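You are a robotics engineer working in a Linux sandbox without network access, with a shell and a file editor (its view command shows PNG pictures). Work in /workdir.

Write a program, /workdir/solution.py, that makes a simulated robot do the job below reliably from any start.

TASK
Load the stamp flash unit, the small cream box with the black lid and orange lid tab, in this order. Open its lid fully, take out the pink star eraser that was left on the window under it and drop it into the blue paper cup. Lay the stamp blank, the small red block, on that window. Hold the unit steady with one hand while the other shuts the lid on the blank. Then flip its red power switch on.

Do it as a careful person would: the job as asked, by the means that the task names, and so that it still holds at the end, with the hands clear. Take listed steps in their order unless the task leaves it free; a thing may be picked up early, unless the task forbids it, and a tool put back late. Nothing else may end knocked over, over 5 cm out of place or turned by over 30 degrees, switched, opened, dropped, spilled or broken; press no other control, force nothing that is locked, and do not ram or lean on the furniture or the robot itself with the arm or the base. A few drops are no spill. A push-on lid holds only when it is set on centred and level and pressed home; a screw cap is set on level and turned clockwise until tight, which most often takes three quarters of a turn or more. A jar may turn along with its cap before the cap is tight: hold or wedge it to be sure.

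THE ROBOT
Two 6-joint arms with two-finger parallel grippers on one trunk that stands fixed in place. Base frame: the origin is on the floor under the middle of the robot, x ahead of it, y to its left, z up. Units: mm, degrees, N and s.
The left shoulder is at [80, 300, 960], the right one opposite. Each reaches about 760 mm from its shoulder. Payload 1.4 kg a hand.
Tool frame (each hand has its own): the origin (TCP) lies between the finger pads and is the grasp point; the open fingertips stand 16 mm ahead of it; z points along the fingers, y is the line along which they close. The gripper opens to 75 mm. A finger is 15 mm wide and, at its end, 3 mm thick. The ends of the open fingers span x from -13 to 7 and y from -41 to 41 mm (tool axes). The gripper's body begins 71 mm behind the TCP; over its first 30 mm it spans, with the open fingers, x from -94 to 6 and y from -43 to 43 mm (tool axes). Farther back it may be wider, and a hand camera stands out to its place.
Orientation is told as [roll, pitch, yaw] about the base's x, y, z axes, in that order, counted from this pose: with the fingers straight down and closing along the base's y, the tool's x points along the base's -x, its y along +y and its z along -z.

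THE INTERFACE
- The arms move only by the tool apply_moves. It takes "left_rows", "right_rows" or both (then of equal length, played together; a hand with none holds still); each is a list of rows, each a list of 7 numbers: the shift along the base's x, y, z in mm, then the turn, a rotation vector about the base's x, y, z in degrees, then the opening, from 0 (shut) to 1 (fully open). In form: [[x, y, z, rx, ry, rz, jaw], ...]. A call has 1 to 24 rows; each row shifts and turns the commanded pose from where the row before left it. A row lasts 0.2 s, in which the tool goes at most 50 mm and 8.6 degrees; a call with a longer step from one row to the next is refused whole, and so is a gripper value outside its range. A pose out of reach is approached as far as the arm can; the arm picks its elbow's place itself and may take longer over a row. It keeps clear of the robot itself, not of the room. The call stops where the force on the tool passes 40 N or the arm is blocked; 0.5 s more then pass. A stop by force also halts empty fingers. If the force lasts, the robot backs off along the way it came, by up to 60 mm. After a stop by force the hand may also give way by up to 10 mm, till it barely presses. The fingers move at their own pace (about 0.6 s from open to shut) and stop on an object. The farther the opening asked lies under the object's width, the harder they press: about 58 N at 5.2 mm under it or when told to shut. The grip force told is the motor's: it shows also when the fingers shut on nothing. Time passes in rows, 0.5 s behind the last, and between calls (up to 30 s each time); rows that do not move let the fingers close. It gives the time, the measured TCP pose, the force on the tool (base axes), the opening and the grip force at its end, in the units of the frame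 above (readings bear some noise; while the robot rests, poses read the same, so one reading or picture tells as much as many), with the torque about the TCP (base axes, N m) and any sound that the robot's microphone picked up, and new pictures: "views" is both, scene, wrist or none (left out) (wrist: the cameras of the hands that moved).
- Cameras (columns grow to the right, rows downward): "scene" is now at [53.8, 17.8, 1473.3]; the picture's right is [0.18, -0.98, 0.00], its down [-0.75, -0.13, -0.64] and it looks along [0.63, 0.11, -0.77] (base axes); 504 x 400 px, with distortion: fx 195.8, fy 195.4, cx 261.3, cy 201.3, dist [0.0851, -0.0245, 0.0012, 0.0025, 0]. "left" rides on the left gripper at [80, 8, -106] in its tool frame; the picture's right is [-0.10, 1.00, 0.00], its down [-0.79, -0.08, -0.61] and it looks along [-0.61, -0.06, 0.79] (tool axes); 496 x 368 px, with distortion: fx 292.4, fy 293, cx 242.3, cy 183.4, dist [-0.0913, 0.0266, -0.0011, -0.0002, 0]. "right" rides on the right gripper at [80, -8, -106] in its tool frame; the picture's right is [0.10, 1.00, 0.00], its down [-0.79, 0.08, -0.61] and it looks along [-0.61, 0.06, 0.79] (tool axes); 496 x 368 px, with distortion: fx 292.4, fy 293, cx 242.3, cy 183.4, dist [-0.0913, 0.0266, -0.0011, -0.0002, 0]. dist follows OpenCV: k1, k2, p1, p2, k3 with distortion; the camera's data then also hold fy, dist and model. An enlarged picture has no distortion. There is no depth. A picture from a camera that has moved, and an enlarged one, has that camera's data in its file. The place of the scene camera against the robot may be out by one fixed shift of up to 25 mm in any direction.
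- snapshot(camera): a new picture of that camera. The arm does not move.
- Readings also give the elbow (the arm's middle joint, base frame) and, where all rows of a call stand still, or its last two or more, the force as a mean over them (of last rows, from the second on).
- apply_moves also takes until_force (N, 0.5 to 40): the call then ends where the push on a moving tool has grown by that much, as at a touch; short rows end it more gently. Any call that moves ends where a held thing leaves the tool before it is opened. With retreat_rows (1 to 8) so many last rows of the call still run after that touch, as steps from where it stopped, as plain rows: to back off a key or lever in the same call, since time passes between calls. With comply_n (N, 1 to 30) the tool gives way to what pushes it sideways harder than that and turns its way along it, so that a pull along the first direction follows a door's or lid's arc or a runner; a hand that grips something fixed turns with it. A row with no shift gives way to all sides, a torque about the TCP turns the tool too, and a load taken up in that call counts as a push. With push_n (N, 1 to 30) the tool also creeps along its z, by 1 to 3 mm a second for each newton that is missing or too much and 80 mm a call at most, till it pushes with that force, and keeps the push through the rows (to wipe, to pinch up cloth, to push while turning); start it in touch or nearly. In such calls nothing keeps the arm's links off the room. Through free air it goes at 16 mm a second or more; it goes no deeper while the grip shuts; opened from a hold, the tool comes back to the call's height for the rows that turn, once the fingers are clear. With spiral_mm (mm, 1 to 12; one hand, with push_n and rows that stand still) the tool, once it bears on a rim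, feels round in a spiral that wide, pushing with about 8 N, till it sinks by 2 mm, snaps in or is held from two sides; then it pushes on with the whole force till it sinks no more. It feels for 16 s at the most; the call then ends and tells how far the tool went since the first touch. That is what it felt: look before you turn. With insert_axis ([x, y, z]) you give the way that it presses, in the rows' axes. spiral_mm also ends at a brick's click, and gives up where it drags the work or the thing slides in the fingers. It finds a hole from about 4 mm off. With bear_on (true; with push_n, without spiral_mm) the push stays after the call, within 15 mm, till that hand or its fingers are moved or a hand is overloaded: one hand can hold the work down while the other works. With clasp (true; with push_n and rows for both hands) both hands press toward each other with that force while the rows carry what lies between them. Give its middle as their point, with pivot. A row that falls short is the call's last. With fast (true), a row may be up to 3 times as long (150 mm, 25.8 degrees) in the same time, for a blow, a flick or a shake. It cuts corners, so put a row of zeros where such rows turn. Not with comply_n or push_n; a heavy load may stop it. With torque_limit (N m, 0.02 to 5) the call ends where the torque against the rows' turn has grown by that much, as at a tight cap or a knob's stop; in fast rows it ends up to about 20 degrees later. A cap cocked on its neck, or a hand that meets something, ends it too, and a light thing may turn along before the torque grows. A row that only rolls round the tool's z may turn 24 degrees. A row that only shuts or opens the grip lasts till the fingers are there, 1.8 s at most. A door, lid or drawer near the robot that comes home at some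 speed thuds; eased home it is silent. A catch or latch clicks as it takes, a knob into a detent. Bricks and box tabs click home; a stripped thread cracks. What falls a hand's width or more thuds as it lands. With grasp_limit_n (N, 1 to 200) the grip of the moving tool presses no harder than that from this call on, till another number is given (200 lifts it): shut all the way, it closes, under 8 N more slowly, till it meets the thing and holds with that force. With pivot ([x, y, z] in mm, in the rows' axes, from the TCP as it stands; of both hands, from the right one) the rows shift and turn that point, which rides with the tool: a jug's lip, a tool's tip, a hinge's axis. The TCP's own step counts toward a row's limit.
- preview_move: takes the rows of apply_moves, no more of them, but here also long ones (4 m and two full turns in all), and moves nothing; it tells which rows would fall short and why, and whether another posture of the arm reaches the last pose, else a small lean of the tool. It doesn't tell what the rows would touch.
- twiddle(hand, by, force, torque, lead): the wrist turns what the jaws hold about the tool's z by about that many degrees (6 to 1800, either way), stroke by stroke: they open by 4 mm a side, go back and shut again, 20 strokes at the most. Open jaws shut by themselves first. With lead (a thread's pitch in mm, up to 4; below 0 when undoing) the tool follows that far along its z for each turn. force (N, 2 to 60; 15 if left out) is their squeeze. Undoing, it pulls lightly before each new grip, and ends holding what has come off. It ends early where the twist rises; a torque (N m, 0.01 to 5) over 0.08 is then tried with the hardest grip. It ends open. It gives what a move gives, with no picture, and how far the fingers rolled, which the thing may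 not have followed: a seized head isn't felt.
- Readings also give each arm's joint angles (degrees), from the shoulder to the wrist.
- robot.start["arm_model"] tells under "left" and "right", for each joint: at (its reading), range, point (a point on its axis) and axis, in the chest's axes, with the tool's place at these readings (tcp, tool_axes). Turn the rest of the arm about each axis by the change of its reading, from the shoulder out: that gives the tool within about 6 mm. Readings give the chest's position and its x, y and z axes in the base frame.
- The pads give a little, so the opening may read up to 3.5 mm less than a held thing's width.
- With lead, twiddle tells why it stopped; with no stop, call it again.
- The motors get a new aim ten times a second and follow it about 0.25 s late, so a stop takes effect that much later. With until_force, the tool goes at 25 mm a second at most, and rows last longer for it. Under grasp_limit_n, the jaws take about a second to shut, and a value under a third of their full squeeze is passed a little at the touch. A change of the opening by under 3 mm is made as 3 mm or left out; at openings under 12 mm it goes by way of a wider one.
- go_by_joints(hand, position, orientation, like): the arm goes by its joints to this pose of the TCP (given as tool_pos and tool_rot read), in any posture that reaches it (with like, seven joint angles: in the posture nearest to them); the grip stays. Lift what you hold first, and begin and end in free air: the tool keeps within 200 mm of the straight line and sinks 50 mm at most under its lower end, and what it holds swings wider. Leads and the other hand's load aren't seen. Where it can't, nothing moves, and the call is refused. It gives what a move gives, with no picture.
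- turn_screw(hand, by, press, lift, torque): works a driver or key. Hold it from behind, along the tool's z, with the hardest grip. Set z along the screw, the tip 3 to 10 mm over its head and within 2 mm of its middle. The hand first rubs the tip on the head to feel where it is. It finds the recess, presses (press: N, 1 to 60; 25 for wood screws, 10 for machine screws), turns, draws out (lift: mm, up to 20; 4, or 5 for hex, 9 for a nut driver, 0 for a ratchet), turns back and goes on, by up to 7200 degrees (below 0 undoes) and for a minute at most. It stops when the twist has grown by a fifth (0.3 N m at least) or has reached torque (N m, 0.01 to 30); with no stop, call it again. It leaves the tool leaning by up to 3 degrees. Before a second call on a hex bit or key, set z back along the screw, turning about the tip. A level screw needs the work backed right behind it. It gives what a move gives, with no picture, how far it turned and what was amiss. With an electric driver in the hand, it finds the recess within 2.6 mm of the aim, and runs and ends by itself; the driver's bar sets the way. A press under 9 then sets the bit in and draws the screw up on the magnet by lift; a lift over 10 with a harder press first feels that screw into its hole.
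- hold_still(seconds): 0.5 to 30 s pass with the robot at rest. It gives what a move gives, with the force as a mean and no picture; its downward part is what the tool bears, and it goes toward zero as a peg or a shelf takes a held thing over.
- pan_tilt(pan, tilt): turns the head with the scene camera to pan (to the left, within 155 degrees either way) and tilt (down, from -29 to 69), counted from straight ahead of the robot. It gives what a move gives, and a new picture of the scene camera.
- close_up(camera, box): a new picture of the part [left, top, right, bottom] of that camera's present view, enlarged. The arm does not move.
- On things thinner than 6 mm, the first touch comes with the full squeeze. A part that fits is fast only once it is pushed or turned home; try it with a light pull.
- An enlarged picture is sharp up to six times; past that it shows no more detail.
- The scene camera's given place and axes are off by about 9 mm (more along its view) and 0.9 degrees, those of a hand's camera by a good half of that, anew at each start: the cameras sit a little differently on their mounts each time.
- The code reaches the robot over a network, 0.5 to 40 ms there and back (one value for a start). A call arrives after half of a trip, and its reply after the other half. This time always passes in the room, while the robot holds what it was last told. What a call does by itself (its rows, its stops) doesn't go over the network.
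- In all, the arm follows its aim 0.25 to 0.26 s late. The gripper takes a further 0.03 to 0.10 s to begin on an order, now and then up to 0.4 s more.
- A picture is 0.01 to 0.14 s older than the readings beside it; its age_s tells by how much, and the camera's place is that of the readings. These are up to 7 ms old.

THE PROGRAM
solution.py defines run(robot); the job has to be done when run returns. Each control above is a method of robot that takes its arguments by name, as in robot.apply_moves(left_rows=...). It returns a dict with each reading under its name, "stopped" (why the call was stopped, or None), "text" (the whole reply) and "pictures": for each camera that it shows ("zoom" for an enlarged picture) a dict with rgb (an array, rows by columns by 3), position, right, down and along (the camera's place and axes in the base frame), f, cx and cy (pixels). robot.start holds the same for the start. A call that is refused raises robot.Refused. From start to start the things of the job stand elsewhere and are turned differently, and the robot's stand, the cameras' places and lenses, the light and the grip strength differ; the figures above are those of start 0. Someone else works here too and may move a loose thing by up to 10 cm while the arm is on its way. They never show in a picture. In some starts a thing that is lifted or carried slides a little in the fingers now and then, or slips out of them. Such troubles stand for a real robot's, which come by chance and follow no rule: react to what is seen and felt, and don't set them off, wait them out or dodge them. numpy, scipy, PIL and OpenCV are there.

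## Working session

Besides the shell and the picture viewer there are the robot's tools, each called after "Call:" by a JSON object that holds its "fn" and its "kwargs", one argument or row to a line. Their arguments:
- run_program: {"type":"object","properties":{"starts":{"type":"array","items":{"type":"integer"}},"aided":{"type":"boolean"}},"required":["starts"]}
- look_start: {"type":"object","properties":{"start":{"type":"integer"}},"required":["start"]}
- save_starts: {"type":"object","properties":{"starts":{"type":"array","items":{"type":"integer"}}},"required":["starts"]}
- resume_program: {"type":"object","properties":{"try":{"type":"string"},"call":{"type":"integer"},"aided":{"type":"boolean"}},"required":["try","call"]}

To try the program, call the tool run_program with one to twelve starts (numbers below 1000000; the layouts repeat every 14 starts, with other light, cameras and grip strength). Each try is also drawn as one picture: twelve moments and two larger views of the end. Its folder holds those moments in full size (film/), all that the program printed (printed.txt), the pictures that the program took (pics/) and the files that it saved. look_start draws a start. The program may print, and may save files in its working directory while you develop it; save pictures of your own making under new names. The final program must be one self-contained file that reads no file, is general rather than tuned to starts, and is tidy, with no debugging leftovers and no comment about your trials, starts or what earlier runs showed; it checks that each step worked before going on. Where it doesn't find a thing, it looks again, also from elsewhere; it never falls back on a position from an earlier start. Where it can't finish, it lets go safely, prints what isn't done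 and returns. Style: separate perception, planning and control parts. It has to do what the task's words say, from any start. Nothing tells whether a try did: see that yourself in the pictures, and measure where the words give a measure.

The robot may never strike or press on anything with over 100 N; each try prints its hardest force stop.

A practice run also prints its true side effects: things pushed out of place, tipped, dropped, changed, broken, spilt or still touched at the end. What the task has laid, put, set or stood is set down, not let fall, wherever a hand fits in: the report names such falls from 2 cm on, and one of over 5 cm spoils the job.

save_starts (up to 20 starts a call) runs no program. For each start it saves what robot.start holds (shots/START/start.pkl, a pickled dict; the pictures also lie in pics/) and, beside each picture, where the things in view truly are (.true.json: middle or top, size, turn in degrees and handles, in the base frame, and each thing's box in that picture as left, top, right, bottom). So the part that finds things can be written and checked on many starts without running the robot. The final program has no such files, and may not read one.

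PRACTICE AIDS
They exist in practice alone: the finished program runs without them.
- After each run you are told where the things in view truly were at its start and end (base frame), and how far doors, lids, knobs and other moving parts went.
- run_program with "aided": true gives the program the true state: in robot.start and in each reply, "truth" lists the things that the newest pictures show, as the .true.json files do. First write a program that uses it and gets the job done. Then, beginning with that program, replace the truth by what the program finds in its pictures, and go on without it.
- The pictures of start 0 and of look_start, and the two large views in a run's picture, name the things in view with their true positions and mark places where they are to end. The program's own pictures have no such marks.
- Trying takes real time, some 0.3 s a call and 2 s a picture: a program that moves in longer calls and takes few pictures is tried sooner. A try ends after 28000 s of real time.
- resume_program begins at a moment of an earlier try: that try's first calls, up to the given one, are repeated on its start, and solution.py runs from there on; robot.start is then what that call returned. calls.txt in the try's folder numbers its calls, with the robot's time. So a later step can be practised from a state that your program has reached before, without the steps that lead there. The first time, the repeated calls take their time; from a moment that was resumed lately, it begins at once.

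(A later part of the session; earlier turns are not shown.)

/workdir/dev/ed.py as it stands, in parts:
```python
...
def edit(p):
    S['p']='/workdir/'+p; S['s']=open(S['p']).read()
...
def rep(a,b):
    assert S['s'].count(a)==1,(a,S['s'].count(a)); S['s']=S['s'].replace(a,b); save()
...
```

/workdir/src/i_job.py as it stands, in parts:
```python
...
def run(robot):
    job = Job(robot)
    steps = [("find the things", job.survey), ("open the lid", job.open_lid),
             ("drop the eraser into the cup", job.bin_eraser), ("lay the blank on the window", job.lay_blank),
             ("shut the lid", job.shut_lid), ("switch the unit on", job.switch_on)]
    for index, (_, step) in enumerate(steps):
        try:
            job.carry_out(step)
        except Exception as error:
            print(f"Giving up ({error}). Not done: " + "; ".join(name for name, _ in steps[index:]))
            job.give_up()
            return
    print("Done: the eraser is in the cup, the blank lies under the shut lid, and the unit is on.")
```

Call:
{"fn": "resume_program", "kwargs": {
  "try": "034_start517",
  "call": 87
}}

```text
start 517: the program ran to its end; ended at 222 s after 59 calls; force stops 0; side effects: none; picture: runs/045_start517/film.png
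truly, at the start (base frame, mm): flash unit lid middle [633.0, 63.0, 991.0], turned to -0.0 degrees (shut 0.0, open 100.0); treat cup middle [510.0, -179.0, 915.0], turned 40.0 degrees; stamp blank middle [492.0, 313.0, 891.0], turned 101.0 degrees; stamp flash unit middle [620.0, 50.0, 931.0], turned -45.0 degrees; stamp flash unit power switch middle [497.0, 26.0, 916.0], turned to -0.0 degrees (shut 0.0, open 48.0); bunting flag middle [475.0, -320.0, 880.0], its own corners [[410.0, -265.0, 880.0], [410.0, -375.0, 880.0], [540.0, -375.0, 880.0], [540.0, -265.0, 880.0]], 100% lying open; sign pouch middle [474.0, 494.0, 882.0], turned -93.0 degrees; sign pouch middle [470.0, 500.0, 881.0], turned -91.0 degrees; bar tack machine sew button middle [582.0, -390.0, 934.0], slid to -0.0 (shut 0.0, open 3.0); heat bench ribbon spool drawer middle [581.0, -248.0, 759.0], slid to 0.0 (shut 0.0, open 315.0); mini notebook drawer middle [581.0, 418.0, 759.0], slid to 0.0 (shut 0.0, open 315.0); bar tack machine power switch middle [587.0, -470.0, 984.0], turned to -0.0 degrees (shut 0.0, open 48.0); laminator power switch middle [580.0, 525.0, 934.0], turned to -0.0 degrees (shut 0.0, open 48.0); presser foot middle [660.0, -226.0, 995.0], slid to 30.0 (shut 0.0, open 30.0); stamp flash unit flash button middle [624.0, -45.0, 964.0], slid to -0.0 (shut 0.0, open 3.0); thread reel middle [650.0, -390.0, 1154.0], turned -90.0 degrees
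truly, at the end (base frame, mm): flash unit lid middle [689.0, 119.0, 1055.0], turned to 100.0 degrees (shut 0.0, open 100.0); star eraser middle [503.0, -179.0, 891.0], turned -148.0 degrees; treat cup middle [510.0, -179.0, 915.0], turned 40.0 degrees; stamp blank middle [492.0, 313.0, 891.0], turned 101.0 degrees; flash window top [622.0, 52.0, 960.0], turned -45.0 degrees; stamp flash unit middle [620.0, 50.0, 931.0], turned -45.0 degrees; stamp flash unit power switch middle [497.0, 26.0, 916.0], turned to -0.0 degrees (shut 0.0, open 48.0); bunting flag middle [475.0, -320.0, 880.0], its own corners [[410.0, -265.0, 880.0], [410.0, -375.0, 880.0], [540.0, -375.0, 880.0], [540.0, -265.0, 880.0]], 100% lying open; sign pouch middle [474.0, 494.0, 882.0], turned -93.0 degrees; sign pouch middle [470.0, 500.0, 881.0], turned -91.0 degrees; bar tack machine power switch middle [587.0, -470.0, 984.0], turned to -0.0 degrees (shut 0.0, open 48.0); bar tack machine sew button middle [582.0, -390.0, 934.0], slid to -0.0 (shut 0.0, open 3.0); laminator power switch middle [580.0, 525.0, 934.0], turned to -0.0 degrees (shut 0.0, open 48.0); thread reel middle [650.0, -390.0, 1154.0], turned -90.0 degrees; tacker handwheel middle [650.0, -523.0, 1085.0], turned to 0.0 degrees (shut 0.0, open 360.0); tacker needle bar middle [650.0, -255.0, 1026.0], slid to -0.0 (shut 0.0, open 40.0)
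truly, parts that move: flash unit lid turns from 0 (shut) to 100 (open) degrees: -0 at the start, -0 to 100 on the way, 100 at the end; stamp flash unit power switch turns from 0 (shut) to 48 (open) degrees: -0 at the start, -0 to -0 on the way, -0 at the end; bar tack machine sew button slides from 0 (shut) to 3 (open) mm: -0 at the start, -0 to -0 on the way, -0 at the end; heat bench ribbon spool drawer slides from 0 (shut) to 315 (open) mm: 0 at the start, 0 to 0 on the way, 0 at the end; mini notebook drawer slides from 0 (shut) to 315 (open) mm: 0 at the start, 0 to 0 on the way, 0 at the end; bar tack machine power switch turns from 0 (shut) to 48 (open) degrees: -0 at the start, -0 to -0 on the way, -0 at the end; laminator power switch turns from 0 (shut) to 48 (open) degrees: -0 at the start, -0 to -0 on the way, -0 at the end; presser foot slides from 0 (shut) to 30 (open) mm: 30 at the start, 30 to 30 on the way, 30 at the end
```

Call:
{"fn": "resume_program", "kwargs": {
  "try": "034_start513",
  "call": 221
}}

```text
start 513: the program ran to its end; ended at 446 s after 46 calls; force stops 0; side effects: none; picture: runs/046_start513/film.png
truly, at the start (base frame, mm): flash unit lid middle [633.0, 63.0, 991.0], turned to -0.0 degrees (shut 0.0, open 100.0); treat cup middle [502.0, -200.0, 915.0], turned 37.0 degrees; stamp blank middle [435.0, 272.0, 891.0], turned 107.0 degrees; stamp flash unit middle [620.0, 50.0, 931.0], turned -45.0 degrees; stamp flash unit power switch middle [497.0, 26.0, 916.0], turned to -0.0 degrees (shut 0.0, open 48.0); bunting flag middle [475.0, -320.0, 880.0], its own corners [[410.0, -265.0, 880.0], [410.0, -375.0, 880.0], [540.0, -375.0, 880.0], [540.0, -265.0, 880.0]], 100% lying open; sign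 pouch middle [474.0, 494.0, 882.0], turned -93.0 degrees; sign pouch middle [470.0, 500.0, 881.0], turned -91.0 degrees; heat bench ribbon spool drawer middle [581.0, -248.0, 759.0], slid to 0.0 (shut 0.0, open 315.0); mini notebook drawer middle [581.0, 418.0, 759.0], slid to 0.0 (shut 0.0, open 315.0); bar tack machine power switch middle [587.0, -470.0, 984.0], turned to -0.0 degrees (shut 0.0, open 48.0); laminator power switch middle [580.0, 525.0, 934.0], turned to -0.0 degrees (shut 0.0, open 48.0); presser foot middle [660.0, -226.0, 995.0], slid to 30.0 (shut 0.0, open 30.0); stamp flash unit flash button middle [624.0, -45.0, 964.0], slid to -0.0 (shut 0.0, open 3.0); thread reel middle [650.0, -390.0, 1154.0], turned -90.0 degrees
truly, at the end (base frame, mm): flash unit lid middle [689.0, 119.0, 1055.0], turned to 100.0 degrees (shut 0.0, open 100.0); treat cup middle [502.0, -200.0, 915.0], turned 36.0 degrees; stamp blank middle [625.0, 55.0, 971.0], turned 32.0 degrees; flash window top [622.0, 52.0, 960.0], turned -45.0 degrees; stamp flash unit middle [620.0, 50.0, 931.0], turned -45.0 degrees; stamp flash unit power switch middle [498.0, 26.0, 916.0], turned to -0.0 degrees (shut 0.0, open 48.0); sign pouch middle [474.0, 494.0, 882.0], turned -93.0 degrees; sign pouch middle [470.0, 500.0, 881.0], turned -91.0 degrees; bunting flag middle [475.0, -320.0, 880.0], its own corners [[410.0, -265.0, 880.0], [410.0, -375.0, 880.0], [540.0, -375.0, 880.0], [540.0, -265.0, 880.0]], 100% lying open; bar tack machine power switch middle [587.0, -470.0, 984.0], turned to -0.0 degrees (shut 0.0, open 48.0); bar tack machine sew button middle [582.0, -390.0, 934.0], slid to -0.0 (shut 0.0, open 3.0); laminator power switch middle [580.0, 525.0, 934.0], turned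 to -0.0 degrees (shut 0.0, open 48.0); thread reel middle [650.0, -390.0, 1154.0], turned -90.0 degrees; tacker handwheel middle [650.0, -523.0, 1085.0], turned to 0.0 degrees (shut 0.0, open 360.0); tacker needle bar middle [650.0, -255.0, 1026.0], slid to -0.0 (shut 0.0, open 40.0); presser foot middle [660.0, -226.0, 995.0], slid to 30.0 (shut 0.0, open 30.0)
truly, parts that move: flash unit lid turns from 0 (shut) to 100 (open) degrees: -0 at the start, -0 to 100 on the way, 100 at the end; stamp flash unit power switch turns from 0 (shut) to 48 (open) degrees: -0 at the start, -0 to -0 on the way, -0 at the end; heat bench ribbon spool drawer slides from 0 (shut) to 315 (open) mm: 0 at the start, 0 to 0 on the way, 0 at the end; mini notebook drawer slides from 0 (shut) to 315 (open) mm: 0 at the start, 0 to 0 on the way, 0 at the end; bar tack machine power switch turns from 0 (shut) to 48 (open) degrees: -0 at the start, -0 to -0 on the way, -0 at the end; laminator power switch turns from 0 (shut) to 48 (open) degrees: -0 at the start, -0 to -0 on the way, -0 at the end; presser foot slides from 0 (shut) to 30 (open) mm: 30 at the start, 30 to 30 on the way, 30 at the end; stamp flash unit flash button slides from 0 (shut) to 3 (open) mm: -0 at the start, -0 to -0 on the way, -0 at the end
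```

Call:
{"fn": "resume_program", "kwargs": {
  "try": "034_start511",
  "call": 206
}}

```text
start 511: the program ran to its end; ended at 448 s after 48 calls; force stops 0; side effects: none; picture: runs/047_start511/film.png
truly, at the start (base frame, mm): flash unit lid middle [683.0, -37.0, 991.0], turned to -0.0 degrees (shut 0.0, open 100.0); treat cup middle [564.0, -260.0, 915.0], turned 105.0 degrees; stamp blank middle [598.0, 137.0, 891.0], turned -36.0 degrees; stamp flash unit middle [670.0, -50.0, 931.0], turned -45.0 degrees; stamp flash unit power switch middle [547.0, -74.0, 916.0], turned to -0.0 degrees (shut 0.0, open 48.0); sign pouch middle [524.0, 394.0, 882.0], turned -93.0 degrees; sign pouch middle [520.0, 400.0, 881.0], turned -91.0 degrees; bunting flag middle [525.0, -420.0, 880.0], its own corners [[460.0, -365.0, 880.0], [460.0, -475.0, 880.0], [590.0, -475.0, 880.0], [590.0, -365.0, 880.0]], 100% lying open; mini notebook drawer middle [631.0, 318.0, 759.0], slid to 0.0 (shut 0.0, open 315.0); heat bench ribbon spool drawer middle [631.0, -348.0, 759.0], slid to 0.0 (shut 0.0, open 315.0); stamp flash unit flash button middle [674.0, -145.0, 964.0], slid to -0.0 (shut 0.0, open 3.0); presser foot middle [710.0, -326.0, 995.0], slid to 30.0 (shut 0.0, open 30.0); bar tack machine power switch middle [637.0, -570.0, 984.0], turned to -0.0 degrees (shut 0.0, open 48.0); laminator middle [760.0, 390.0, 960.0], turned -90.0 degrees; thread reel middle [700.0, -490.0, 1154.0], turned -90.0 degrees
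truly, at the end (base frame, mm): flash unit lid middle [739.0, 19.0, 1055.0], turned to 100.0 degrees (shut 0.0, open 100.0); treat cup middle [564.0, -260.0, 915.0], turned 105.0 degrees; stamp blank middle [675.0, -47.0, 971.0], turned 21.0 degrees; flash window top [672.0, -48.0, 960.0], turned -45.0 degrees; stamp flash unit middle [670.0, -50.0, 931.0], turned -45.0 degrees; stamp flash unit power switch middle [548.0, -74.0, 916.0], turned to -0.0 degrees (shut 0.0, open 48.0); sign pouch middle [520.0, 400.0, 881.0], turned -91.0 degrees; sign pouch middle [524.0, 394.0, 882.0], turned -93.0 degrees; bunting flag middle [525.0, -420.0, 880.0], its own corners [[460.0, -365.0, 880.0], [460.0, -475.0, 880.0], [590.0, -475.0, 880.0], [590.0, -365.0, 880.0]], 100% lying open; laminator power switch middle [630.0, 425.0, 934.0], turned to -0.0 degrees (shut 0.0, open 48.0); bar tack machine sew button middle [632.0, -490.0, 934.0], slid to -0.0 (shut 0.0, open 3.0); bar tack machine power switch middle [637.0, -570.0, 984.0], turned to -0.0 degrees (shut 0.0, open 48.0); tacker needle bar middle [700.0, -355.0, 1026.0], slid to -0.0 (shut 0.0, open 40.0); thread reel middle [700.0, -490.0, 1154.0], turned -90.0 degrees; presser foot middle [710.0, -326.0, 995.0], slid to 30.0 (shut 0.0, open 30.0); tacker handwheel middle [700.0, -623.0, 1085.0], turned to 0.0 degrees (shut 0.0, open 360.0)
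truly, parts that move: flash unit lid turns from 0 (shut) to 100 (open) degrees: -0 at the start, -0 to 100 on the way, 100 at the end; stamp flash unit power switch turns from 0 (shut) to 48 (open) degrees: -0 at the start, -0 to -0 on the way, -0 at the end; mini notebook drawer slides from 0 (shut) to 315 (open) mm: 0 at the start, 0 to 0 on the way, 0 at the end; heat bench ribbon spool drawer slides from 0 (shut) to 315 (open) mm: 0 at the start, 0 to 0 on the way, 0 at the end; stamp flash unit flash button slides from 0 (shut) to 3 (open) mm: -0 at the start, -0 to -0 on the way, -0 at the end; presser foot slides from 0 (shut) to 30 (open) mm: 30 at the start, 30 to 30 on the way, 30 at the end; bar tack machine power switch turns from 0 (shut) to 48 (open) degrees: -0 at the start, -0 to -0 on the way, -0 at the end; laminator power switch turns from 0 (shut) to 48 (open) degrees: -0 at the start, -0 to -0 on the way, -0 at the end
```

```bash
cd /workdir && for r in runs/04[567]*; do echo == $r; cat $r/printed.txt; grep -E "heard|!|grasp |travel|settle|gap .* 0.00 [1-9]" $r/notes.txt | cut -c1-170 | sed -n '5,24p'; done
```

```text
== runs/045_start517
[23]   grasp right tilt 67.50 grip Grip(spot=array([620.3, -10.2, 965. ]), azimuth=np.float64(429.82189187515337), width=34.0, skew=0) rel 67.50 pitch 0 to [  85.2 -239.9
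[24]   travel right err [-0.5 -0.9 -1.8]
[25]   grasp right tilt 67.50 grip Grip(spot=array([620.3, -10.2, 965. ]), azimuth=np.float64(429.82189187515337), width=34.0, skew=0) rel 67.50 pitch 0 to [  85.2 -239.9
[26]   travel right err [1.3 1.  8.1]
[30]   settle right [ 56.7 -72.6 157.1] err [-0.2  0.4  0. ] [4.5 1.7 2.6] n 4
[33]   settle right [ 48.5 -55.  125.1] err [-0.3  1.3 -1.2] [4.8 1.5 2.9] n 2
[38]   settle right [ 43.3 -44.4 103.1] err [-0.   2.5 -4.7] [5.1 1.6 2.8] n 4
[41]   gap right 0.00 31.40 29.10
[43]   travel right err [-1.7  0.1 -7.6]
[45]   settle right [  81.2 -242.3  100.5] err [-0.4 -0.5 -1.5] [0.2 0.4 0.1] n 1
[49]   travel right err [ 2.1 -1.1  2.5]
[55]   travel right err [-0.4  2.1 -2.8]
[58]   travel right err [-2.3  0.1 -2.4]
== runs/046_start513
[21]   grasp right tilt 65.00 grip Grip(spot=array([637.3,  -7.8, 965. ]), azimuth=np.float64(64.22267161586254), width=np.float64(30.6), skew=0) rel 65.00 pitch 0 to [ 0
[22]   travel right err [-0.9  0.9 -0.1]
[23]   grasp right tilt 65.00 grip Grip(spot=array([637.3,  -7.8, 965. ]), azimuth=np.float64(64.22267161586254), width=np.float64(30.6), skew=0) rel 65.00 pitch 0 to [ 0
[24]   travel right err [ 2.3 -1.5 -0.4]
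[26]   settle right [ 63.9 -60.  157.7] err [0.4 0.4 1.5] [ 0.1 -0.2 -0. ] n 2
[29]   settle right [ 58.  -43.2 125.7] err [ 0.1  0.6 -2.9] [ 0.4 -0.3  0.3] n 2
[31]   settle right [ 54.2 -30.  103.7] err [-0.3  0.8 -2.3] [ 0.2 -0.2  0.3] n 1
[34]   gap right 0.00 31.20 29.30
[36]   travel right err [-1.3  1.3 -5.9]
[39]   settle right [ -0.4   3.2 102.6] err [ 0.7  0.1 -0.9] [-0.  -0.1 -0.2] n 2
[43]   travel right err [0.5 0.5 7.7]
== runs/047_start511
[21]   grasp right tilt 65.00 grip Grip(spot=array([ 661.3, -104.8,  969.1]), azimuth=np.float64(338.6783482658851), width=np.float64(30.6), skew=12) rel 65.00 pitch 0 to
[22]   travel right err [-0.3  1.2 -2.2]
[23]   grasp right tilt 65.00 grip Grip(spot=array([ 661.3, -104.8,  969.1]), azimuth=np.float64(338.6783482658851), width=np.float64(30.6), skew=12) rel 65.00 pitch 0 to
[24]   travel right err [ 1.3 -0.2  1.6]
[27]   settle right [  2.5 -58.2 161.8] err [ 0.1  0.7 -2.4] [ 0.1 -0.1 -0.1] n 3
[29]   settle right [ 16.8 -50.8 129.8] err [ 1.  -1.4  2.3] [-0.1 -0.3 -0.1] n 1
[32]   settle right [ 31.5 -44.6 107.8] err [0.2 0.  1.1] [-0.1 -0.3 -0.2] n 2
[35]   gap right 0.00 31.50 27.30
[37]   travel right err [-0.5 -0.8 -6.7]
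[41]   settle right [ -6.8 -11.3 110.5] err [-0.2  1.1  1.5] [ 0.2 -0.4  0.3] n 3
[45]   travel right err [ 0.9 -0.8  8.5]
```

```bash
cd /workdir && cat > /tmp/x.py <<'E'
from ed import *
edit('src/i_job.py')
rep("""    for index, (_, step) in enumerate(steps):
        try:
""","""    for index, (_, step) in enumerate(steps):
        if step == job.switch_on and job.rig.clicks:
            print("A click was heard before the switch was due: a control may have been touched.")
        try:
""")
E
dev/py.sh /tmp/x.py; dev/build.sh final; awk 'length>120' solution.py | wc -l; cp solution.py dev/final_v4.py; cp -r src dev/src_v4; md5sum solution.py; python3 -m pyflakes solution.py 2>&1 | head; cat src/a_geometry.py src/b_shapes.py
```

```text
1764 solution.py
0
6b6ce84da393a0427e39a34d64a8ac1f  solution.py
python3.13: No module named pyflakes
"""Loads the stamp flash unit: lid up, eraser into the cup, blank onto the window, lid down, power on.

The scene camera finds the things on the bench. Each hand finds out where it truly is by fitting a model
of the unit to its own camera's picture. Lengths are in mm, angles in degrees.
"""
import contextlib
import copy
import functools
import itertools
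from collections import namedtuple

import cv2
import numpy as np
from scipy.ndimage import map_coordinates
from scipy.optimize import lsq_linear
from scipy.spatial import cKDTree
from scipy.spatial.transform import Rotation

# ======================================================================================================
# Geometry
# ======================================================================================================

X, Y, Z = np.eye(3)
FINGERS_DOWN = np.diag([-1.0, 1.0, -1.0])
SIDES = {"left": 1, "right": -1}


class Trouble(Exception):
    """A step did not work out."""


def norm(v):
    return np.linalg.norm(v, axis=-1)


def direction(v):
    return v / np.maximum(norm(v), 1e-9)[..., None]


def turn(vector):
    """Rotation matrix of a rotation vector."""
    return cv2.Rodrigues(np.radians(np.asarray(vector, float)))[0]


def turn_between(start, end):
    """Rotation vector that takes one orientation into another."""
    return Rotation.from_matrix(end @ start.T).as_rotvec(degrees=True)


def heading(v):
    return np.degrees(np.arctan2(v[1], v[0]))


def wrap(angle, period=360.0):
    return (angle + period / 2) % period - period / 2


def pointing(azimuth, tilt):
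    """Tool orientation with level jaws, the fingers raised from straight down by tilt towards azimuth."""
    return turn(Z * azimuth) @ turn(-Y * tilt) @ FINGERS_DOWN


class Pose:
    """A place p and an orientation R."""

    def __init__(self, p=(0, 0, 0), R=np.eye(3)):
        self.p, self.R = np.array(p, float), np.array(R, float)

    def __matmul__(self, other):
        return Pose(self.p + self.R @ other.p, self.R @ other.R)

    def at(self, points):
        """Points of this frame, in the outer frame."""
        return np.asarray(points, float) @ self.R.T + self.p

    def local(self, points):
        """Points of the outer frame, in this frame."""
        return (np.asarray(points, float) - self.p) @ self.R

    def inverse(self):
        return Pose(-self.R.T @ self.p, self.R.T)

    def moved(self, shift, rotation=(0, 0, 0)):
        return Pose(self.p + shift, turn(rotation) @ self.R)

    def towards(self, other, share):
        return self.moved((other.p - self.p) * share, turn_between(self.R, other.R) * share)

    @property
    def yaw(self):
        return heading(self.R[:, 0])


# ======================================================================================================
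# Shapes of the things. A part's shade names the picture channel in which it stands out.
# ======================================================================================================


class Box:
    """A box with rounded edges."""

    def __init__(self, name, frame, low, high, rounding=0.0, shade=None):
        low, high = np.array(low, float), np.array(high, float)
        self.name, self.shade, self.rounding = name, shade, rounding
        self.pose, self.half = Pose(frame.at((low + high) / 2), frame.R), (high - low) / 2

    def outline(self, eye, step):
        """Points of the silhouette as seen from eye, with outward normals and tangents (own frame)."""
        core, found = np.maximum(self.half - self.rounding, 0), []
        for k, a, b in itertools.product(range(3), (-1, 1), (-1, 1)):
            i, j = (k + 1) % 3, (k + 2) % 3
            away = np.array([a * eye[i] - core[i], b * eye[j] - core[j]])
            if core[k] < 1.2 or norm(away) <= self.rounding:
                continue
            for side in (-1, 1):
                angle = np.arctan2(away[1], away[0]) + side * np.arccos(self.rounding / norm(away))
                if min(np.cos(angle), np.sin(angle)) < 0:
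                    continue
                normal, corner = np.zeros(3), np.zeros(3)
                normal[[i, j]], corner[[i, j]] = (a * np.cos(angle), b * np.sin(angle)), (a * core[i], b * core[j])
                corner, along = corner + self.rounding * normal, np.eye(3)[k] * max(core[k] - 1, 1)
                found.append(along_edge(corner - along, corner + along, normal, step))
        return found

    def hides(self, eye, points):
        """Which of the points lie behind it as seen from eye."""
        start, ray = self.pose.local(eye), (points - eye) @ self.pose.R + 1e-9
        half = self.half - 0.3 * self.rounding - 0.05
        a, b = (-half - start) / ray, (half - start) / ray
        enter, leave = np.minimum(a, b).max(1), np.maximum(a, b).min(1)
        return (enter < leave) & (enter < 0.999) & (leave > 0)

    def distance(self, points):
        """Signed distance of the points from its surface."""
        over = np.abs(self.pose.local(points)) - (self.half - self.rounding)
        return norm(np.maximum(over, 0)) + np.minimum(over.max(-1), 0) - self.rounding


class Cone(Box):
    """An upright cylinder or cut-off cone."""

    def __init__(self, name, frame, foot, height, radii, shade=None):
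        half = np.array([max(radii), max(radii), 0])
        super().__init__(name, frame, foot - half, foot + half + Z * height, 0.0, shade)
        self.radii = radii

    def outline(self, eye, step):
        angles = np.linspace(0, 2 * np.pi, max(16, int(9 * self.half[0] / step)), endpoint=False)
        out = np.c_[np.cos(angles), np.sin(angles), 0 * angles]
        foot, top = out * self.radii[0] - Z * self.half[2], out * self.radii[1] + Z * self.half[2]
        wall = direction(np.cross(np.cross(Z, out), top - foot))
        facing, found = ((eye - foot) * wall).sum(1) > 0, []
        for ring, cap_faces in ((foot, eye[2] < -self.half[2]), (top, eye[2] > self.half[2])):
            on = facing != cap_faces
            tangents = np.cross(Z, out[on])
            normals = direction(np.cross(tangents, ring[on] - eye))
            found.append((ring[on], normals * np.sign((normals * ring[on]).sum(1))[:, None], tangents))
        if self.half[2] > 10:
            for k in np.flatnonzero(facing != np.roll(facing, 1)):
                found.append(along_edge((foot[k] + foot[k - 1]) / 2, (top[k] + top[k - 1]) / 2, wall[k], step))
        return found

    def distance(self, points):
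        own = self.pose.local(points)
        radius = np.interp(own[..., 2], [-self.half[2], self.half[2]], self.radii)
        over = np.stack([norm(own[..., :2]) - radius, np.abs(own[..., 2]) - self.half[2]], -1)
        return norm(np.maximum(over, 0)) + np.minimum(over.max(-1), 0)


class Star(Box):
    """A flat five-pointed star with one point along its x."""

    def __init__(self, name, frame, outer, inner, height, shade):
        super().__init__(name, frame, (-outer, -outer, 0), (outer, outer, height), 0.0, shade)
        angles = np.radians(np.arange(10) * 36)
        self.corners = np.c_[np.cos(angles), np.sin(angles), 0 * angles] * np.tile([outer, inner], 5)[:, None]

    def covers(self, own):
        """Whether points of its own frame lie in the star."""
        radius, angle = norm(own[..., :2]), np.abs(wrap(np.arctan2(own[..., 1], own[..., 0]), 0.4 * np.pi))
        outward = np.cross(self.corners[1] - self.corners[0], Z)
        within = radius * (np.cos(angle) * outward[0] + np.sin(angle) * outward[1]) < self.corners[0] @ outward
        return within & (np.abs(own[..., 2]) < self.half[2])

    def outline(self, eye, step):
        up, edges = Z * self.half[2], []
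        for a, b in zip(self.corners, np.roll(self.corners, -1, 0)):
            edges += [(a + up, b + up), (a - up, b - up)]
        found = []
        for a, b in edges + [(corner - up, corner + up) for corner in self.corners[::2]]:
            across = direction(np.cross(b - a, a - eye))
            points, normals, tangents = along_edge(a, b, across, step / 2)
            sights = points[:, None] + direction(points - eye)[:, None] * np.arange(-36, 36, 0.7)[:, None]
            ahead, behind = (self.covers(sights + side * across).any(1) for side in (1, -1))
            on = ahead != behind
            found.append((points[on], (normals * np.where(behind, 1, -1)[:, None])[on], tangents[on]))
        return found

    def hides(self, eye, points):
        own = self.pose.local(points)
        sights = own[:, None] + direction(self.pose.local(eye) - own)[:, None] * np.arange(1, 160, 2.5)[:, None]
        return self.covers(sights).any(1)


class Finger:
    """The outline of one finger as the hand's own camera sees it (tool frame)."""

    name, shade, pose = "finger", "dark", Pose()
    OUTER = [(6.5, 0.6, 16), (6.5, 1.9, 16), (6.5, 2.2, 14), (6.5, 6.5, -10.5), (6.5, 23.6, -52)]
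    INNER = [(-8.4, -0.85, 11), (-39.1, 1.1, -22)]
    SHADOW = [(6.5, 0, 16), (6.5, 2, 16), (6.5, 6.5, -11), (6.5, 24, -52), (6.5, 24, -72), (-70, 0, -72),
              (-60, 0, -42), (-6, -1, 14)]

    def __init__(self, side, gap):
        self.place = lambda points: (np.array(points, float) + Y * gap / 2) * [1, side, 1]

    def outline(self, eye, step):
        outer, inside, found = self.place(self.OUTER), self.place((6.5, 1, -20)), []
        for a, b in (outer[0:2], outer[2:4], outer[3:5], self.place(self.INNER)):
            normal = direction(np.cross(b - a, a - eye))
            found.append(along_edge(a, b, -normal * np.sign(normal @ (inside - a)), step))
        return found

    def hides(self, eye, points):
        return np.zeros(len(points), bool)


def along_edge(a, b, normal, step):
    """Outline points, normals and tangents of a straight edge."""
    count = max(2, int(norm(b - a) / step))
    points = a + np.outer((np.arange(count) + 0.5) / count, b - a)
    return points, np.tile(normal, (count, 1)), np.tile(direction(b - a), (count, 1))


# The unit's frame: origin on the bench under its middle, x along the hinge, y to its back.
UNIT_TOP = 80.0
WINDOW = np.array([0.0, 5.0, UNIT_TOP])
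WINDOW_HALF = np.array([54.8, 39.7])
TAB = np.array([0.0, -59.0, 120.0])
HINGE = np.array([0.0, 85.0, 110.0])
SWITCH = np.array([-70.0, -90.0, 42.0])
LID_HALF_WIDTH, LID_OPEN = 64.2, 100.0
LEVER_OFF, LEVER_ON = -24.0, 24.0
BOLD_PARTS = ("lid", "tab", "button", "display", "plate", "lever")  # these show in any light
CUP_RADIUS, CUP_HEIGHT = 37.4, 70.0


def lid_frame(unit, angle):
    return unit @ Pose(HINGE, turn(-X * angle))


def lever_frame(unit, angle):
    return unit @ Pose(SWITCH, turn(-X * angle))


def unit_parts(unit, lid_angle, lever_angle):
    lid, lever = lid_frame(unit, lid_angle), lever_frame(unit, lever_angle)
    return [Box("body", unit, (-100, -90, 5.5), (100, 90, UNIT_TOP), 10, "pale"),
            Box("lid", lid, (-LID_HALF_WIDTH, -129.5, -6.6), (LID_HALF_WIDTH, 4, 9.5), 4, "dark"),
            Box("tab", lid, (-28.6, -159, -1), (28.6, -130, 10.5), 2, "orange"),
            Box("hinge", unit, (-60, 75, UNIT_TOP), (60, 91, 100), 1),
            Box("window", unit, WINDOW - [*WINDOW_HALF, 0], WINDOW + [*WINDOW_HALF, 0.3], 0, "dark"),
            Cone("button", unit, np.array([70, -64, UNIT_TOP]), 7.2, (10.3, 10.3), "orange"),
            Box("display", unit, (-38.6, -90.8, 33.3), (18.2, -90, 57.7), 0, "dark"),
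            Box("plate", unit, (-82.5, -90.5, 17.5), (-57.5, -90, 66.8), 0, "dark"),
            Box("lever", lever, (-7, -27, -2.7), (7, -5, 2.7), 2, "red")]


def blank_parts(frame):
    return [Box("blank", frame, (-26.5, -15.3, 7.5), (26.5, 15.3, 22.8), 3, "red"),
            Box("blank foot", frame, (-24.8, -13.8, 0), (24.8, 13.8, 8), 1.5, "grey")]


def eraser_parts(frame):
    return [Star("eraser", frame, 18.7, 8.6, 13.5, "pink")]


def cup_parts(frame):
    return [Cone("cup", frame, np.zeros(3), CUP_HEIGHT, (28, CUP_RADIUS), "blue")]


def blinds(parts):
    """The same parts, only hiding what lies behind them."""
    parts = [copy.copy(part) for part in parts]
    for part in parts:
        part.shade = None
    return parts
```

```bash
cd /workdir && cat src/c_fitting.py src/d_finding.py
```

```text
# ======================================================================================================
# Perception: pictures, and fitting shapes to their edges
# ======================================================================================================

# Weights of the logarithms of red, green and blue.
SHADES = {"dark": (-1 / 3, -1 / 3, -1 / 3), "orange": (1, -0.5, -0.5), "red": (1, -1, 0), "pale": (-2, 0, 2),
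          "blue": (-1, 0, 1), "pink": (0.4, -1, 0.6), "grey": (-0.93, -0.33, 0.26)}


class View:
    """A picture with its camera. free marks the pixels that the robot's own hand leaves open."""

    def __init__(self, picture):
        axes = np.array([picture["right"], picture["down"], picture["along"]], float).T
        self.pose = Pose(picture["position"], Rotation.from_matrix(axes).as_matrix())
        self.rgb = np.asarray(picture["rgb"])
        self.size = np.array(self.rgb.shape[1::-1])
        self.focal = np.array([picture["f"], picture.get("fy", picture["f"])], float)
        self.centre = np.array([picture["cx"], picture["cy"]], float)
        self.distortion = np.array(picture.get("dist", np.zeros(5)), float)
        self.free = np.ones(self.rgb.shape[:2], bool)
        self.channels = {}

    def seen_from(self, pose):
        view = copy.copy(self)
        view.pose = pose
        return view

    def project(self, points):
        own = self.pose.local(points)
        x, y = (np.clip(own[..., k] / np.maximum(own[..., 2], 1.0), -2, 2) for k in (0, 1))
        k1, k2, p1, p2, _ = self.distortion
        r2 = np.minimum(x * x + y * y, 2.5)
        gain = 1 + k1 * r2 + k2 * r2 * r2
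        return np.stack([x * gain + 2 * p1 * x * y + p2 * (r2 + 2 * x * x),
                         y * gain + p1 * (r2 + 2 * y * y) + 2 * p2 * x * y], -1) * self.focal + self.centre

    def shows(self, pixels, border=3):
        inside = ((pixels >= border) & (pixels <= self.size - 1 - border)).all(-1)
        column, row = np.moveaxis(np.clip(np.round(pixels), 0, self.size - 1).astype(int), -1, 0)
        return inside & self.free[row, column]

    def channel(self, shade, blur):
        """Contrast of logarithms, so that its steps depend little on the light."""
        if (shade, blur) not in self.channels:
            logs = np.log(cv2.GaussianBlur(self.rgb.astype(np.float32), (0, 0), blur) + 25)
            self.channels[shade, blur] = logs @ np.array(SHADES[shade], np.float32)
        return self.channels[shade, blur]

    def sample(self, shade, points):
        """The channel's values where these points appear."""
        pixels = self.project(points)
        return map_coordinates(self.channel(shade, 0.6), [pixels[..., 1], pixels[..., 0]], order=1, mode="nearest")


class Outline:
    """Points on the visible silhouettes of some parts, with their pixels and outward picture normals."""

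    def __init__(self, view, parts, step):
        found = [(np.zeros((0, 3)), np.zeros(0, int), np.zeros((0, 2)), np.zeros((0, 2)))]
        for index, part in enumerate(parts):
            edges = part.outline(part.pose.local(view.pose.p), step) if part.shade else []
            if not edges:
                continue
            own, normals, tangents = (np.vstack(a) for a in zip(*edges))
            points = part.pose.at(own)
            pixels = view.project(points)
            across = direction(view.project(part.pose.at(own + tangents)) - pixels)[:, ::-1] * [-1, 1]
            across *= np.sign(((view.project(part.pose.at(own + normals)) - pixels) * across).sum(1))[:, None]
            keep = ((pixels > 3) & (pixels < view.size - 4)).all(1)
            for other in parts:
                if other is not part:
                    keep &= ~other.hides(view.pose.p, points)
            found.append((own[keep], np.full(keep.sum(), index), pixels[keep], across[keep]))
        self.own, self.part, self.pixels, self.normals = (np.concatenate(a) for a in zip(*found))
        self.shades = np.array([str(part.shade) for part in parts])[self.part]
        self.names = np.array([part.name for part in parts])[self.part]

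    def reproject(self, view, parts):
        axes, places = (np.array([getattr(part.pose, k) for part in parts])[self.part] for k in "Rp")
        return view.project(np.einsum("nij,nj->ni", axes, self.own) + places)

    def nearest_edges(self, view, reach, blur):
        """The pixel and the strength of the best edge across each point."""
        steps = np.arange(-reach - 1, reach + 1.01, 0.5)
        probes = self.pixels[:, None] + steps[:, None] * self.normals[:, None]
        profile = np.zeros(probes.shape[:2])
        for shade in np.unique(self.shades):
            on = self.shades == shade
            profile[on] = map_coordinates(view.channel(shade, blur), [probes[on, :, 1], probes[on, :, 0]],
                                          order=1, mode="nearest")
        drop, steps = (profile[:, :-4] - profile[:, 4:]) * max(blur, 1), steps[2:-2]
        drop = np.where((self.shades == "pale")[:, None], np.abs(drop), drop) * view.shows(probes[:, 2:-2], 0)
        best = np.clip((drop * (1 - 0.3 * (steps / reach) ** 2)).argmax(1), 1, len(steps) - 2)
        before, peak, after = (drop[np.arange(len(best)), best + k] for k in (-1, 0, 1))
        vertex = 0.5 * (before - after) / np.minimum(before - 2 * peak + after, -1e-6)
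        offset = steps[best] + 0.5 * np.clip(vertex, -1, 1)
        return self.pixels + self.normals * offset[:, None], peak * (before > 0) * (after > 0)

    def likely_shifts(self, view, reach, count):
        """The shifts of the whole outline, within reach pixels, that lay it best on the picture's edges."""
        stride = max(1, reach // 20)
        blur, grid, pad = 1.5 * stride, np.arange(-reach, reach + 1, stride), reach + 2
        score, free = np.zeros((len(grid), len(grid))), np.pad(view.free, pad)
        for shade in np.unique(self.shades):
            on = self.shades == shade
            down, right = (np.pad(g, pad) * free * blur * 4 for g in np.gradient(view.channel(shade, blur)))
            for (column, row), (nx, ny) in zip(np.round(self.pixels[on]).astype(int) + pad, self.normals[on]):
                near = np.s_[row - reach:row + reach + 1:stride, column - reach:column + reach + 1:stride]
                drop, askew = -(right[near] * nx + down[near] * ny), np.abs(right[near] * ny - down[near] * nx)
                score += np.clip((0.7 * np.abs(drop) if shade == "pale" else drop) - askew, 0, 0.4)
        for _ in range(count):
            i, j = np.unravel_index(score.argmax(), score.shape)
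            score[max(0, i - 4):i + 5, max(0, j - 4):j + 5] = 0
            yield np.array([grid[j], grid[i]], float)


class Fit:
    """Fits parameters so that the parts' outlines lie on the picture's edges.

    model(x) gives the view and the parts for the parameters x, whose prior mean is zero. spread holds
    their prior standard deviations, or a square root of their covariance. The outline is sought up to
    reach pixels from where the prior puts it. Inside, z stands for x in units of the spread.
    """

    STAGES = ((14, 2.5), (10, 2.0), (6, 1.2), (4, 0.8), (3, 0.8))  # reach and blur, in pixels

    def __init__(self, model, spread, reach, step=5.0, guesses=3):
        self.root = np.diag(spread).astype(float) if np.ndim(spread) == 1 else spread
        self.model, self.step = (lambda z: model(self.root @ z)), step
        start = np.zeros(self.root.shape[1])
        self.x, self.covariance, self.score, self.matched = self.root @ start, self.root @ self.root.T, 0.0, {}
        view, parts = self.model(start)
        outline = Outline(view, parts, step)
        if len(outline.part) < 8:
            return
        weights = np.full(len(outline.part), 0.02)
        shifted = [self.solve(start, outline, outline.pixels + shift, weights, 30)[0]
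                   for shift in outline.likely_shifts(view, reach, guesses)]
        for z, stages in itertools.product([start, *shifted], (self.STAGES, self.STAGES[2:])):
            self.refine(z, stages)

    def solve(self, z, outline, targets, weights, slack):
        """One robust least-squares step that draws the outline to the target pixels."""
        def misses(at):
            return ((outline.reproject(*self.model(at)) - targets) * outline.normals).sum(1)

        miss, change = misses(z), np.zeros(len(z))
        slopes = np.stack([(misses(z + d) - miss) / 0.01 for d in np.eye(len(z)) * 0.01], 1)
        for scale, power in ((3, 1), (1, 1), (1, 2), (1, 2), (1, 2), (1, 2)):
            trust = weights / (1 + ((miss + slopes @ change) / (slack * scale)) ** 2) ** power
            information = slopes.T @ (slopes * trust[:, None]) + np.eye(len(z))
            change = -np.linalg.solve(information, slopes.T @ (trust * miss) + z)
        return z + change, miss + slopes @ change, information

    def refine(self, z, stages):
        """Follows the nearest edges from coarse to fine, and keeps the result if it is the best so far."""
        for reach, blur in stages:
            view, parts = self.model(z)
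            outline = Outline(view, parts, self.step)
            if len(outline.part) < 8:
                return
            targets, strength = outline.nearest_edges(view, reach, blur)
            weights = np.clip(strength / 0.15, 0, 1) * (strength > 0.03) * np.where(outline.shades == "pale", 0.3, 1)
            z, miss, information = self.solve(z, outline, targets, weights / 4, reach / 3)
        score = (weights * np.exp(-miss ** 2 / 2)).sum() - 0.25 * z @ z
        if score > self.score:
            self.x, self.score = self.root @ z, score
            self.covariance = self.root @ np.linalg.inv(information) @ self.root.T
            shown, good = view.shows(outline.pixels), (np.abs(miss) < 1.3) & (strength > 0.04)
            self.matched = {name: (good[on].sum(), on.sum()) for name in np.unique(outline.names)
                            for on in [shown & (outline.names == name)]}

    def share(self, *names):
        """The share of these parts' visible outline (of all, if none is named) that lies on edges."""
        counts = [self.matched.get(name, (0, 0)) for name in names or self.matched]
        return sum(c[0] for c in counts) / max(sum(c[1] for c in counts), 4)


# ======================================================================================================
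# Perception: finding the things
# ======================================================================================================

WORK_AREA = ((280, 940), (-620, 620))  # x and y within the arms' reach
BENCH_HEIGHT = 880.0


class Thing:
    """A loose thing. place lies under its middle on its support; rest tells which of its sides is down."""

    def __init__(self, name, shape, size, period, rests=(Pose(),)):
        self.name, self.shape, self.size, self.period, self.rests = name, shape, size, period, rests
        self.place, self.rest, self.shade = None, rests[0], shape(Pose())[0].shade
        self.tried = []  # grasp poses that did not get hold of it

    @property
    def frame(self):
        return self.place @ self.rest

    @property
    def upright(self):
        return self.rest is self.rests[0]

    def shifted(self, x):
        """Its place after a shift along x and y and a turn about z."""
        return self.place.moved((x[0], x[1], 0), Z * x[2])

    def parts(self, x=(0, 0, 0)):
        return self.shape(self.shifted(x) @ self.rest)

    def corners(self):
        """The corners of the boxes round its parts, in its own frame."""
        signs = np.array(list(itertools.product((-1, 1), repeat=3)))
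        return np.vstack([part.pose.at(signs * part.half) for part in self.shape(Pose())])

    def share(self, fit):
        return fit.share(*(part.name for part in self.shape(Pose())))


class Bench:
    """What is known about the things on the bench."""

    def __init__(self):
        self.unit, self.lid, self.lever = None, 0.0, LEVER_OFF
        self.cup = Thing("cup", cup_parts, 75, 1)
        self.eraser = Thing("eraser", eraser_parts, 30, 72, (Pose(), Pose((6.7, 0, 15.1), turn(Y * -90))))
        self.blank = Thing("blank", blank_parts, 42, 180,
                           (Pose(), Pose((0, 0, 22.8), turn(X * 180)),
                            *(Pose((0, 11.5 * way, 15.3), turn(X * 90 * way)) for way in (1, -1)),
                            *(Pose((-11.5 * way, 0, 26.5), turn(Y * 90 * way)) for way in (1, -1))))

    def fixture(self, lid=None):
        return unit_parts(self.unit, self.lid if lid is None else lid, self.lever)

    def loose(self, but=None):
        things = (self.cup, self.eraser, self.blank)
        return [part for thing in things if thing.place and thing is not but for part in thing.parts()]

    def obstacles(self, but=None):
        top = Box("bench", Pose(self.unit.p), (-900, -1200, -60), (900, 1200, 0))
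        return [top, *self.fixture(), *self.loose(but)]

    def level_under(self, point):
        """The height of the surface under the point: the unit's top or the bench."""
        body = self.fixture()[0]
        return self.unit.p[2] + UNIT_TOP * (np.abs(self.unit.local(point)[:2]) < body.half[:2]).all()


def spots(view, shade, height, size, count):
    """Places on a level plane where a patch of that shade and size stands out, with their contrast."""
    cell, found = 4.0, []
    grid = np.stack(np.meshgrid(*(np.arange(*span, cell) for span in WORK_AREA), [height]), -1)[:, :, 0]
    plan, shown = view.sample(shade, grid), view.shows(view.project(grid))
    contrast = (cv2.GaussianBlur(plan, (0, 0), size / 4 / cell) - cv2.GaussianBlur(plan, (0, 0), size / cell)) * shown
    while len(found) < count and contrast.max() > 0.06:
        found.append((contrast.max(), grid.reshape(-1, 3)[contrast.argmax()]))
        contrast[norm(grid - found[-1][1]) < 1.2 * size] = 0
    return found


def unit_guesses(view):
    """Poses of the shut unit, likeliest first: an orange patch at a dark square on something pale."""
    lid = [(u, v, TAB[2]) for u in (-50, 0, 50) for v in (-32, 20, 75)]
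    rim = [(-85, -40, 75), (-85, 10, 75), (-85, -78, 75), (-40, -82, 75), (85, -30, 75), (85, 20, 75)]

    def likeness(unit):
        dark = np.percentile(view.sample("dark", unit.at(lid)), 20) - np.median(view.sample("dark", unit.at(rim)))
        orange = view.sample("orange", unit.at([TAB]))[0] - np.median(view.sample("orange", unit.at(rim)))
        return min(dark, orange) + 0.2 * dark

    turns = [turn(Z * yaw) for yaw in range(0, 360, 5)]
    guesses = [max((Pose(spot - R @ TAB, R) for R in turns), key=likeness)
               for _, spot in spots(view, "orange", BENCH_HEIGHT + TAB[2], 45, 14)]
    return sorted(guesses, key=likeness, reverse=True)[:3]


def fit_shut_unit(view, guess):
    """The shut unit's pose, and the shift and turn of the camera that set it level on the bench; or None."""
    def model(x):
        camera, unit = view.pose.moved(Z * x[0], (x[1], x[2], 0)), guess.moved(x[3:6], Z * x[6])
        return view.seen_from(camera), unit_parts(unit, 0, LEVER_OFF)

    fit = Fit(model, [16, 1, 1, 30, 30, 5, 8], 80, 3.0)
    return (guess.moved(fit.x[3:6], Z * fit.x[6]), np.r_[0, 0, fit.x[:3], 0]) if fit.share() > 0.65 else None


def fit_camera(view, bench, least_share=0.65):
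    """The shift and turn of the camera that bring the unit to where it is known to stand."""
    def model(x):
        return view.seen_from(view.pose.moved(x[:3], x[3:])), bench.fixture()

    fit = Fit(model, [8, 8, 8, 0.7, 0.7, 0.7], 50, 3.0)
    return fit.x if fit.share() > least_share else np.zeros(6)


def fit_mount(view, gap):
    """The pose of a hand's camera in the tool frame, corrected by the outline of the fingers."""
    def model(x):
        return view.seen_from(view.pose.moved(x[:3], x[3:])), [Finger(side, gap) for side in (-1, 1)]

    fit = Fit(model, [5, 4, 5, 0.35, 0.35, 0.35], 30, 2.0)
    return view.pose.moved(fit.x[:3], fit.x[3:]) if fit.share() > 0.7 else view.pose


def fit_hold(view, thing, hold):
    """The pose of a held thing in the tool frame, corrected by how far it has slid or turned between the pads."""
    fit = Fit(lambda x: (view, thing.shape(hold.moved(x[:3], Y * x[3]))), [6, 1.5, 6, 9], 40, 2.0)
    return hold.moved(fit.x[:3], Y * fit.x[3]) if fit.share() > 0.6 else hold


def beside_hand(view, gap):
    """The pixels of a hand camera's view (posed in the tool frame) that the hand itself leaves open."""
    mask = np.zeros(view.free.shape, np.uint8)
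    body = [(6.5, -62, -60), (6.5, 62, -60), (6.5, 62, -120), (6.5, -62, -120)]
    for shape in [body] + [Finger(side, gap).place(Finger.SHADOW) for side in (-1, 1)]:
        cv2.fillPoly(mask, [np.round(view.project(shape)).astype(np.int32)], 1)
    return cv2.dilate(mask, np.ones((9, 9), np.uint8)) == 0


def fit_unit(view, bench, lid_angles):
    """Updates the unit's place and its lid's angle from a picture. Tells whether it matched."""
    def model(lid):
        return lambda x: (view, unit_parts(bench.unit.moved((x[0], x[1], 0), Z * x[2]), lid + x[3], bench.lever)
                          + blinds(bench.loose()))

    for lid in lid_angles:
        fit = Fit(model(lid), [45, 45, 8, 6], 140)
        if fit.share() > 0.65 and fit.share("lid", "tab") > 0.55:
            bench.unit, bench.lid = bench.unit.moved((fit.x[0], fit.x[1], 0), Z * fit.x[2]), lid + fit.x[3]
            return True
    return False


def fit_lever(view, bench):
    """Updates the angle of the switch's lever from a picture. Tells whether it matched."""
    def model(lever):
        return lambda x: (view, unit_parts(bench.unit.moved(x[:3]), bench.lid, lever + x[3]))

    fits = {lever: Fit(model(lever), [1.5, 1.5, 1.5, 8], 14, 2.0, 1) for lever in (LEVER_OFF, 0, LEVER_ON)}
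    lever, fit = max(fits.items(), key=lambda entry: entry[1].share("lever"))
    if fit.share("lever") > 0.55:
        bench.lever = lever + fit.x[3]
    return fit.share("lever") > 0.55


def fit_thing(view, bench, thing, spot):
    """Looks for the thing near a spot on its support, in every turn and on each side. Tells whether it is there."""
    guess, screens, found = copy.copy(thing), blinds(bench.fixture()), []
    for guess.rest in thing.rests:
        for yaw in range(0, thing.period if guess.upright else 180, 24):
            guess.place = Pose(spot, turn(Z * yaw))
            fit = Fit(lambda x: (view, guess.parts(x) + screens), [12, 12, 15], 55, 3.0, 1)
            found.append((fit.share() - 0.03 * (not guess.upright), guess.shifted(fit.x), guess.rest))
    share, place, rest = max(found, key=lambda entry: entry[0])
    if share > 0.64:
        thing.place, thing.rest = place, rest
    return share > 0.64


def locate(thing, bench, view, enlarge):
    """Finds a loose thing on the bench or on the unit. enlarge(point, radius) gives a closer picture."""
    middle, candidates = 0.7 * thing.corners()[:, 2].max(), []
    for level in bench.unit.p[2] + np.array([0, UNIT_TOP]):
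        for contrast, spot in spots(view, thing.shade, level + middle, thing.size, 10):
            hidden = any(part.hides(view.pose.p, spot[None])[0] for part in bench.fixture())
            if not hidden and abs(bench.level_under(spot) - level) < 1:
                nearness = np.exp(-norm((spot - (thing.place or bench.unit).p)[:2]) / 150)
                candidates.append((contrast * (1 + 4 * nearness), spot))
    for _, spot in sorted(candidates, key=lambda entry: -entry[0])[:6]:
        if fit_thing(enlarge(spot, 60 + thing.size), bench, thing, spot - Z * middle):
            return True
    return False


def pink_in_cup(view, cup):
    """Whether something much redder than the cup shows through its mouth."""
    grid = np.stack(np.meshgrid(np.arange(-40, 41), np.arange(-40, 41), [CUP_HEIGHT]), -1).reshape(-1, 3)
    mouth = cup.place.at(grid[norm(grid[:, :2]) < CUP_RADIUS - 3])
    redness = view.sample("red", mouth[view.shows(view.project(mouth))])
    return len(redness) > 500 and (redness > np.percentile(redness, 25) + 0.4).sum() > 30


def blank_in_gap(view, bench):
    """Whether a level view under the shut lid shows red across the blank's width, about where it was laid."""
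    error, block, slack = fit_camera(view, bench, 0.3), bench.blank.parts()[0], 7
    view = view.seen_from(view.pose.moved(error[:3], error[3:]))
    across = direction(np.cross(block.pose.p - view.pose.p, Z))
    half_width = int(np.abs(across @ block.pose.R) @ block.half - 4)
    offsets = np.outer(np.arange(-half_width - slack, half_width + slack + 1), across)
    red = view.sample("red", block.pose.at(np.outer((-5, -2, 1), Z))[:, None] + offsets).max(0) > 0.2
    return max(red[start:start + 2 * half_width + 1].mean() for start in range(2 * slack + 1)) > 0.9


def on_window(bench, thing):
    """Whether the thing lies upright and wholly on the window."""
    corners = bench.unit.local(thing.frame.at(thing.corners())) - WINDOW
    return thing.upright and abs(corners[:, 2].min()) < 3 and (np.abs(corners[:, :2]) < WINDOW_HALF).all()
```

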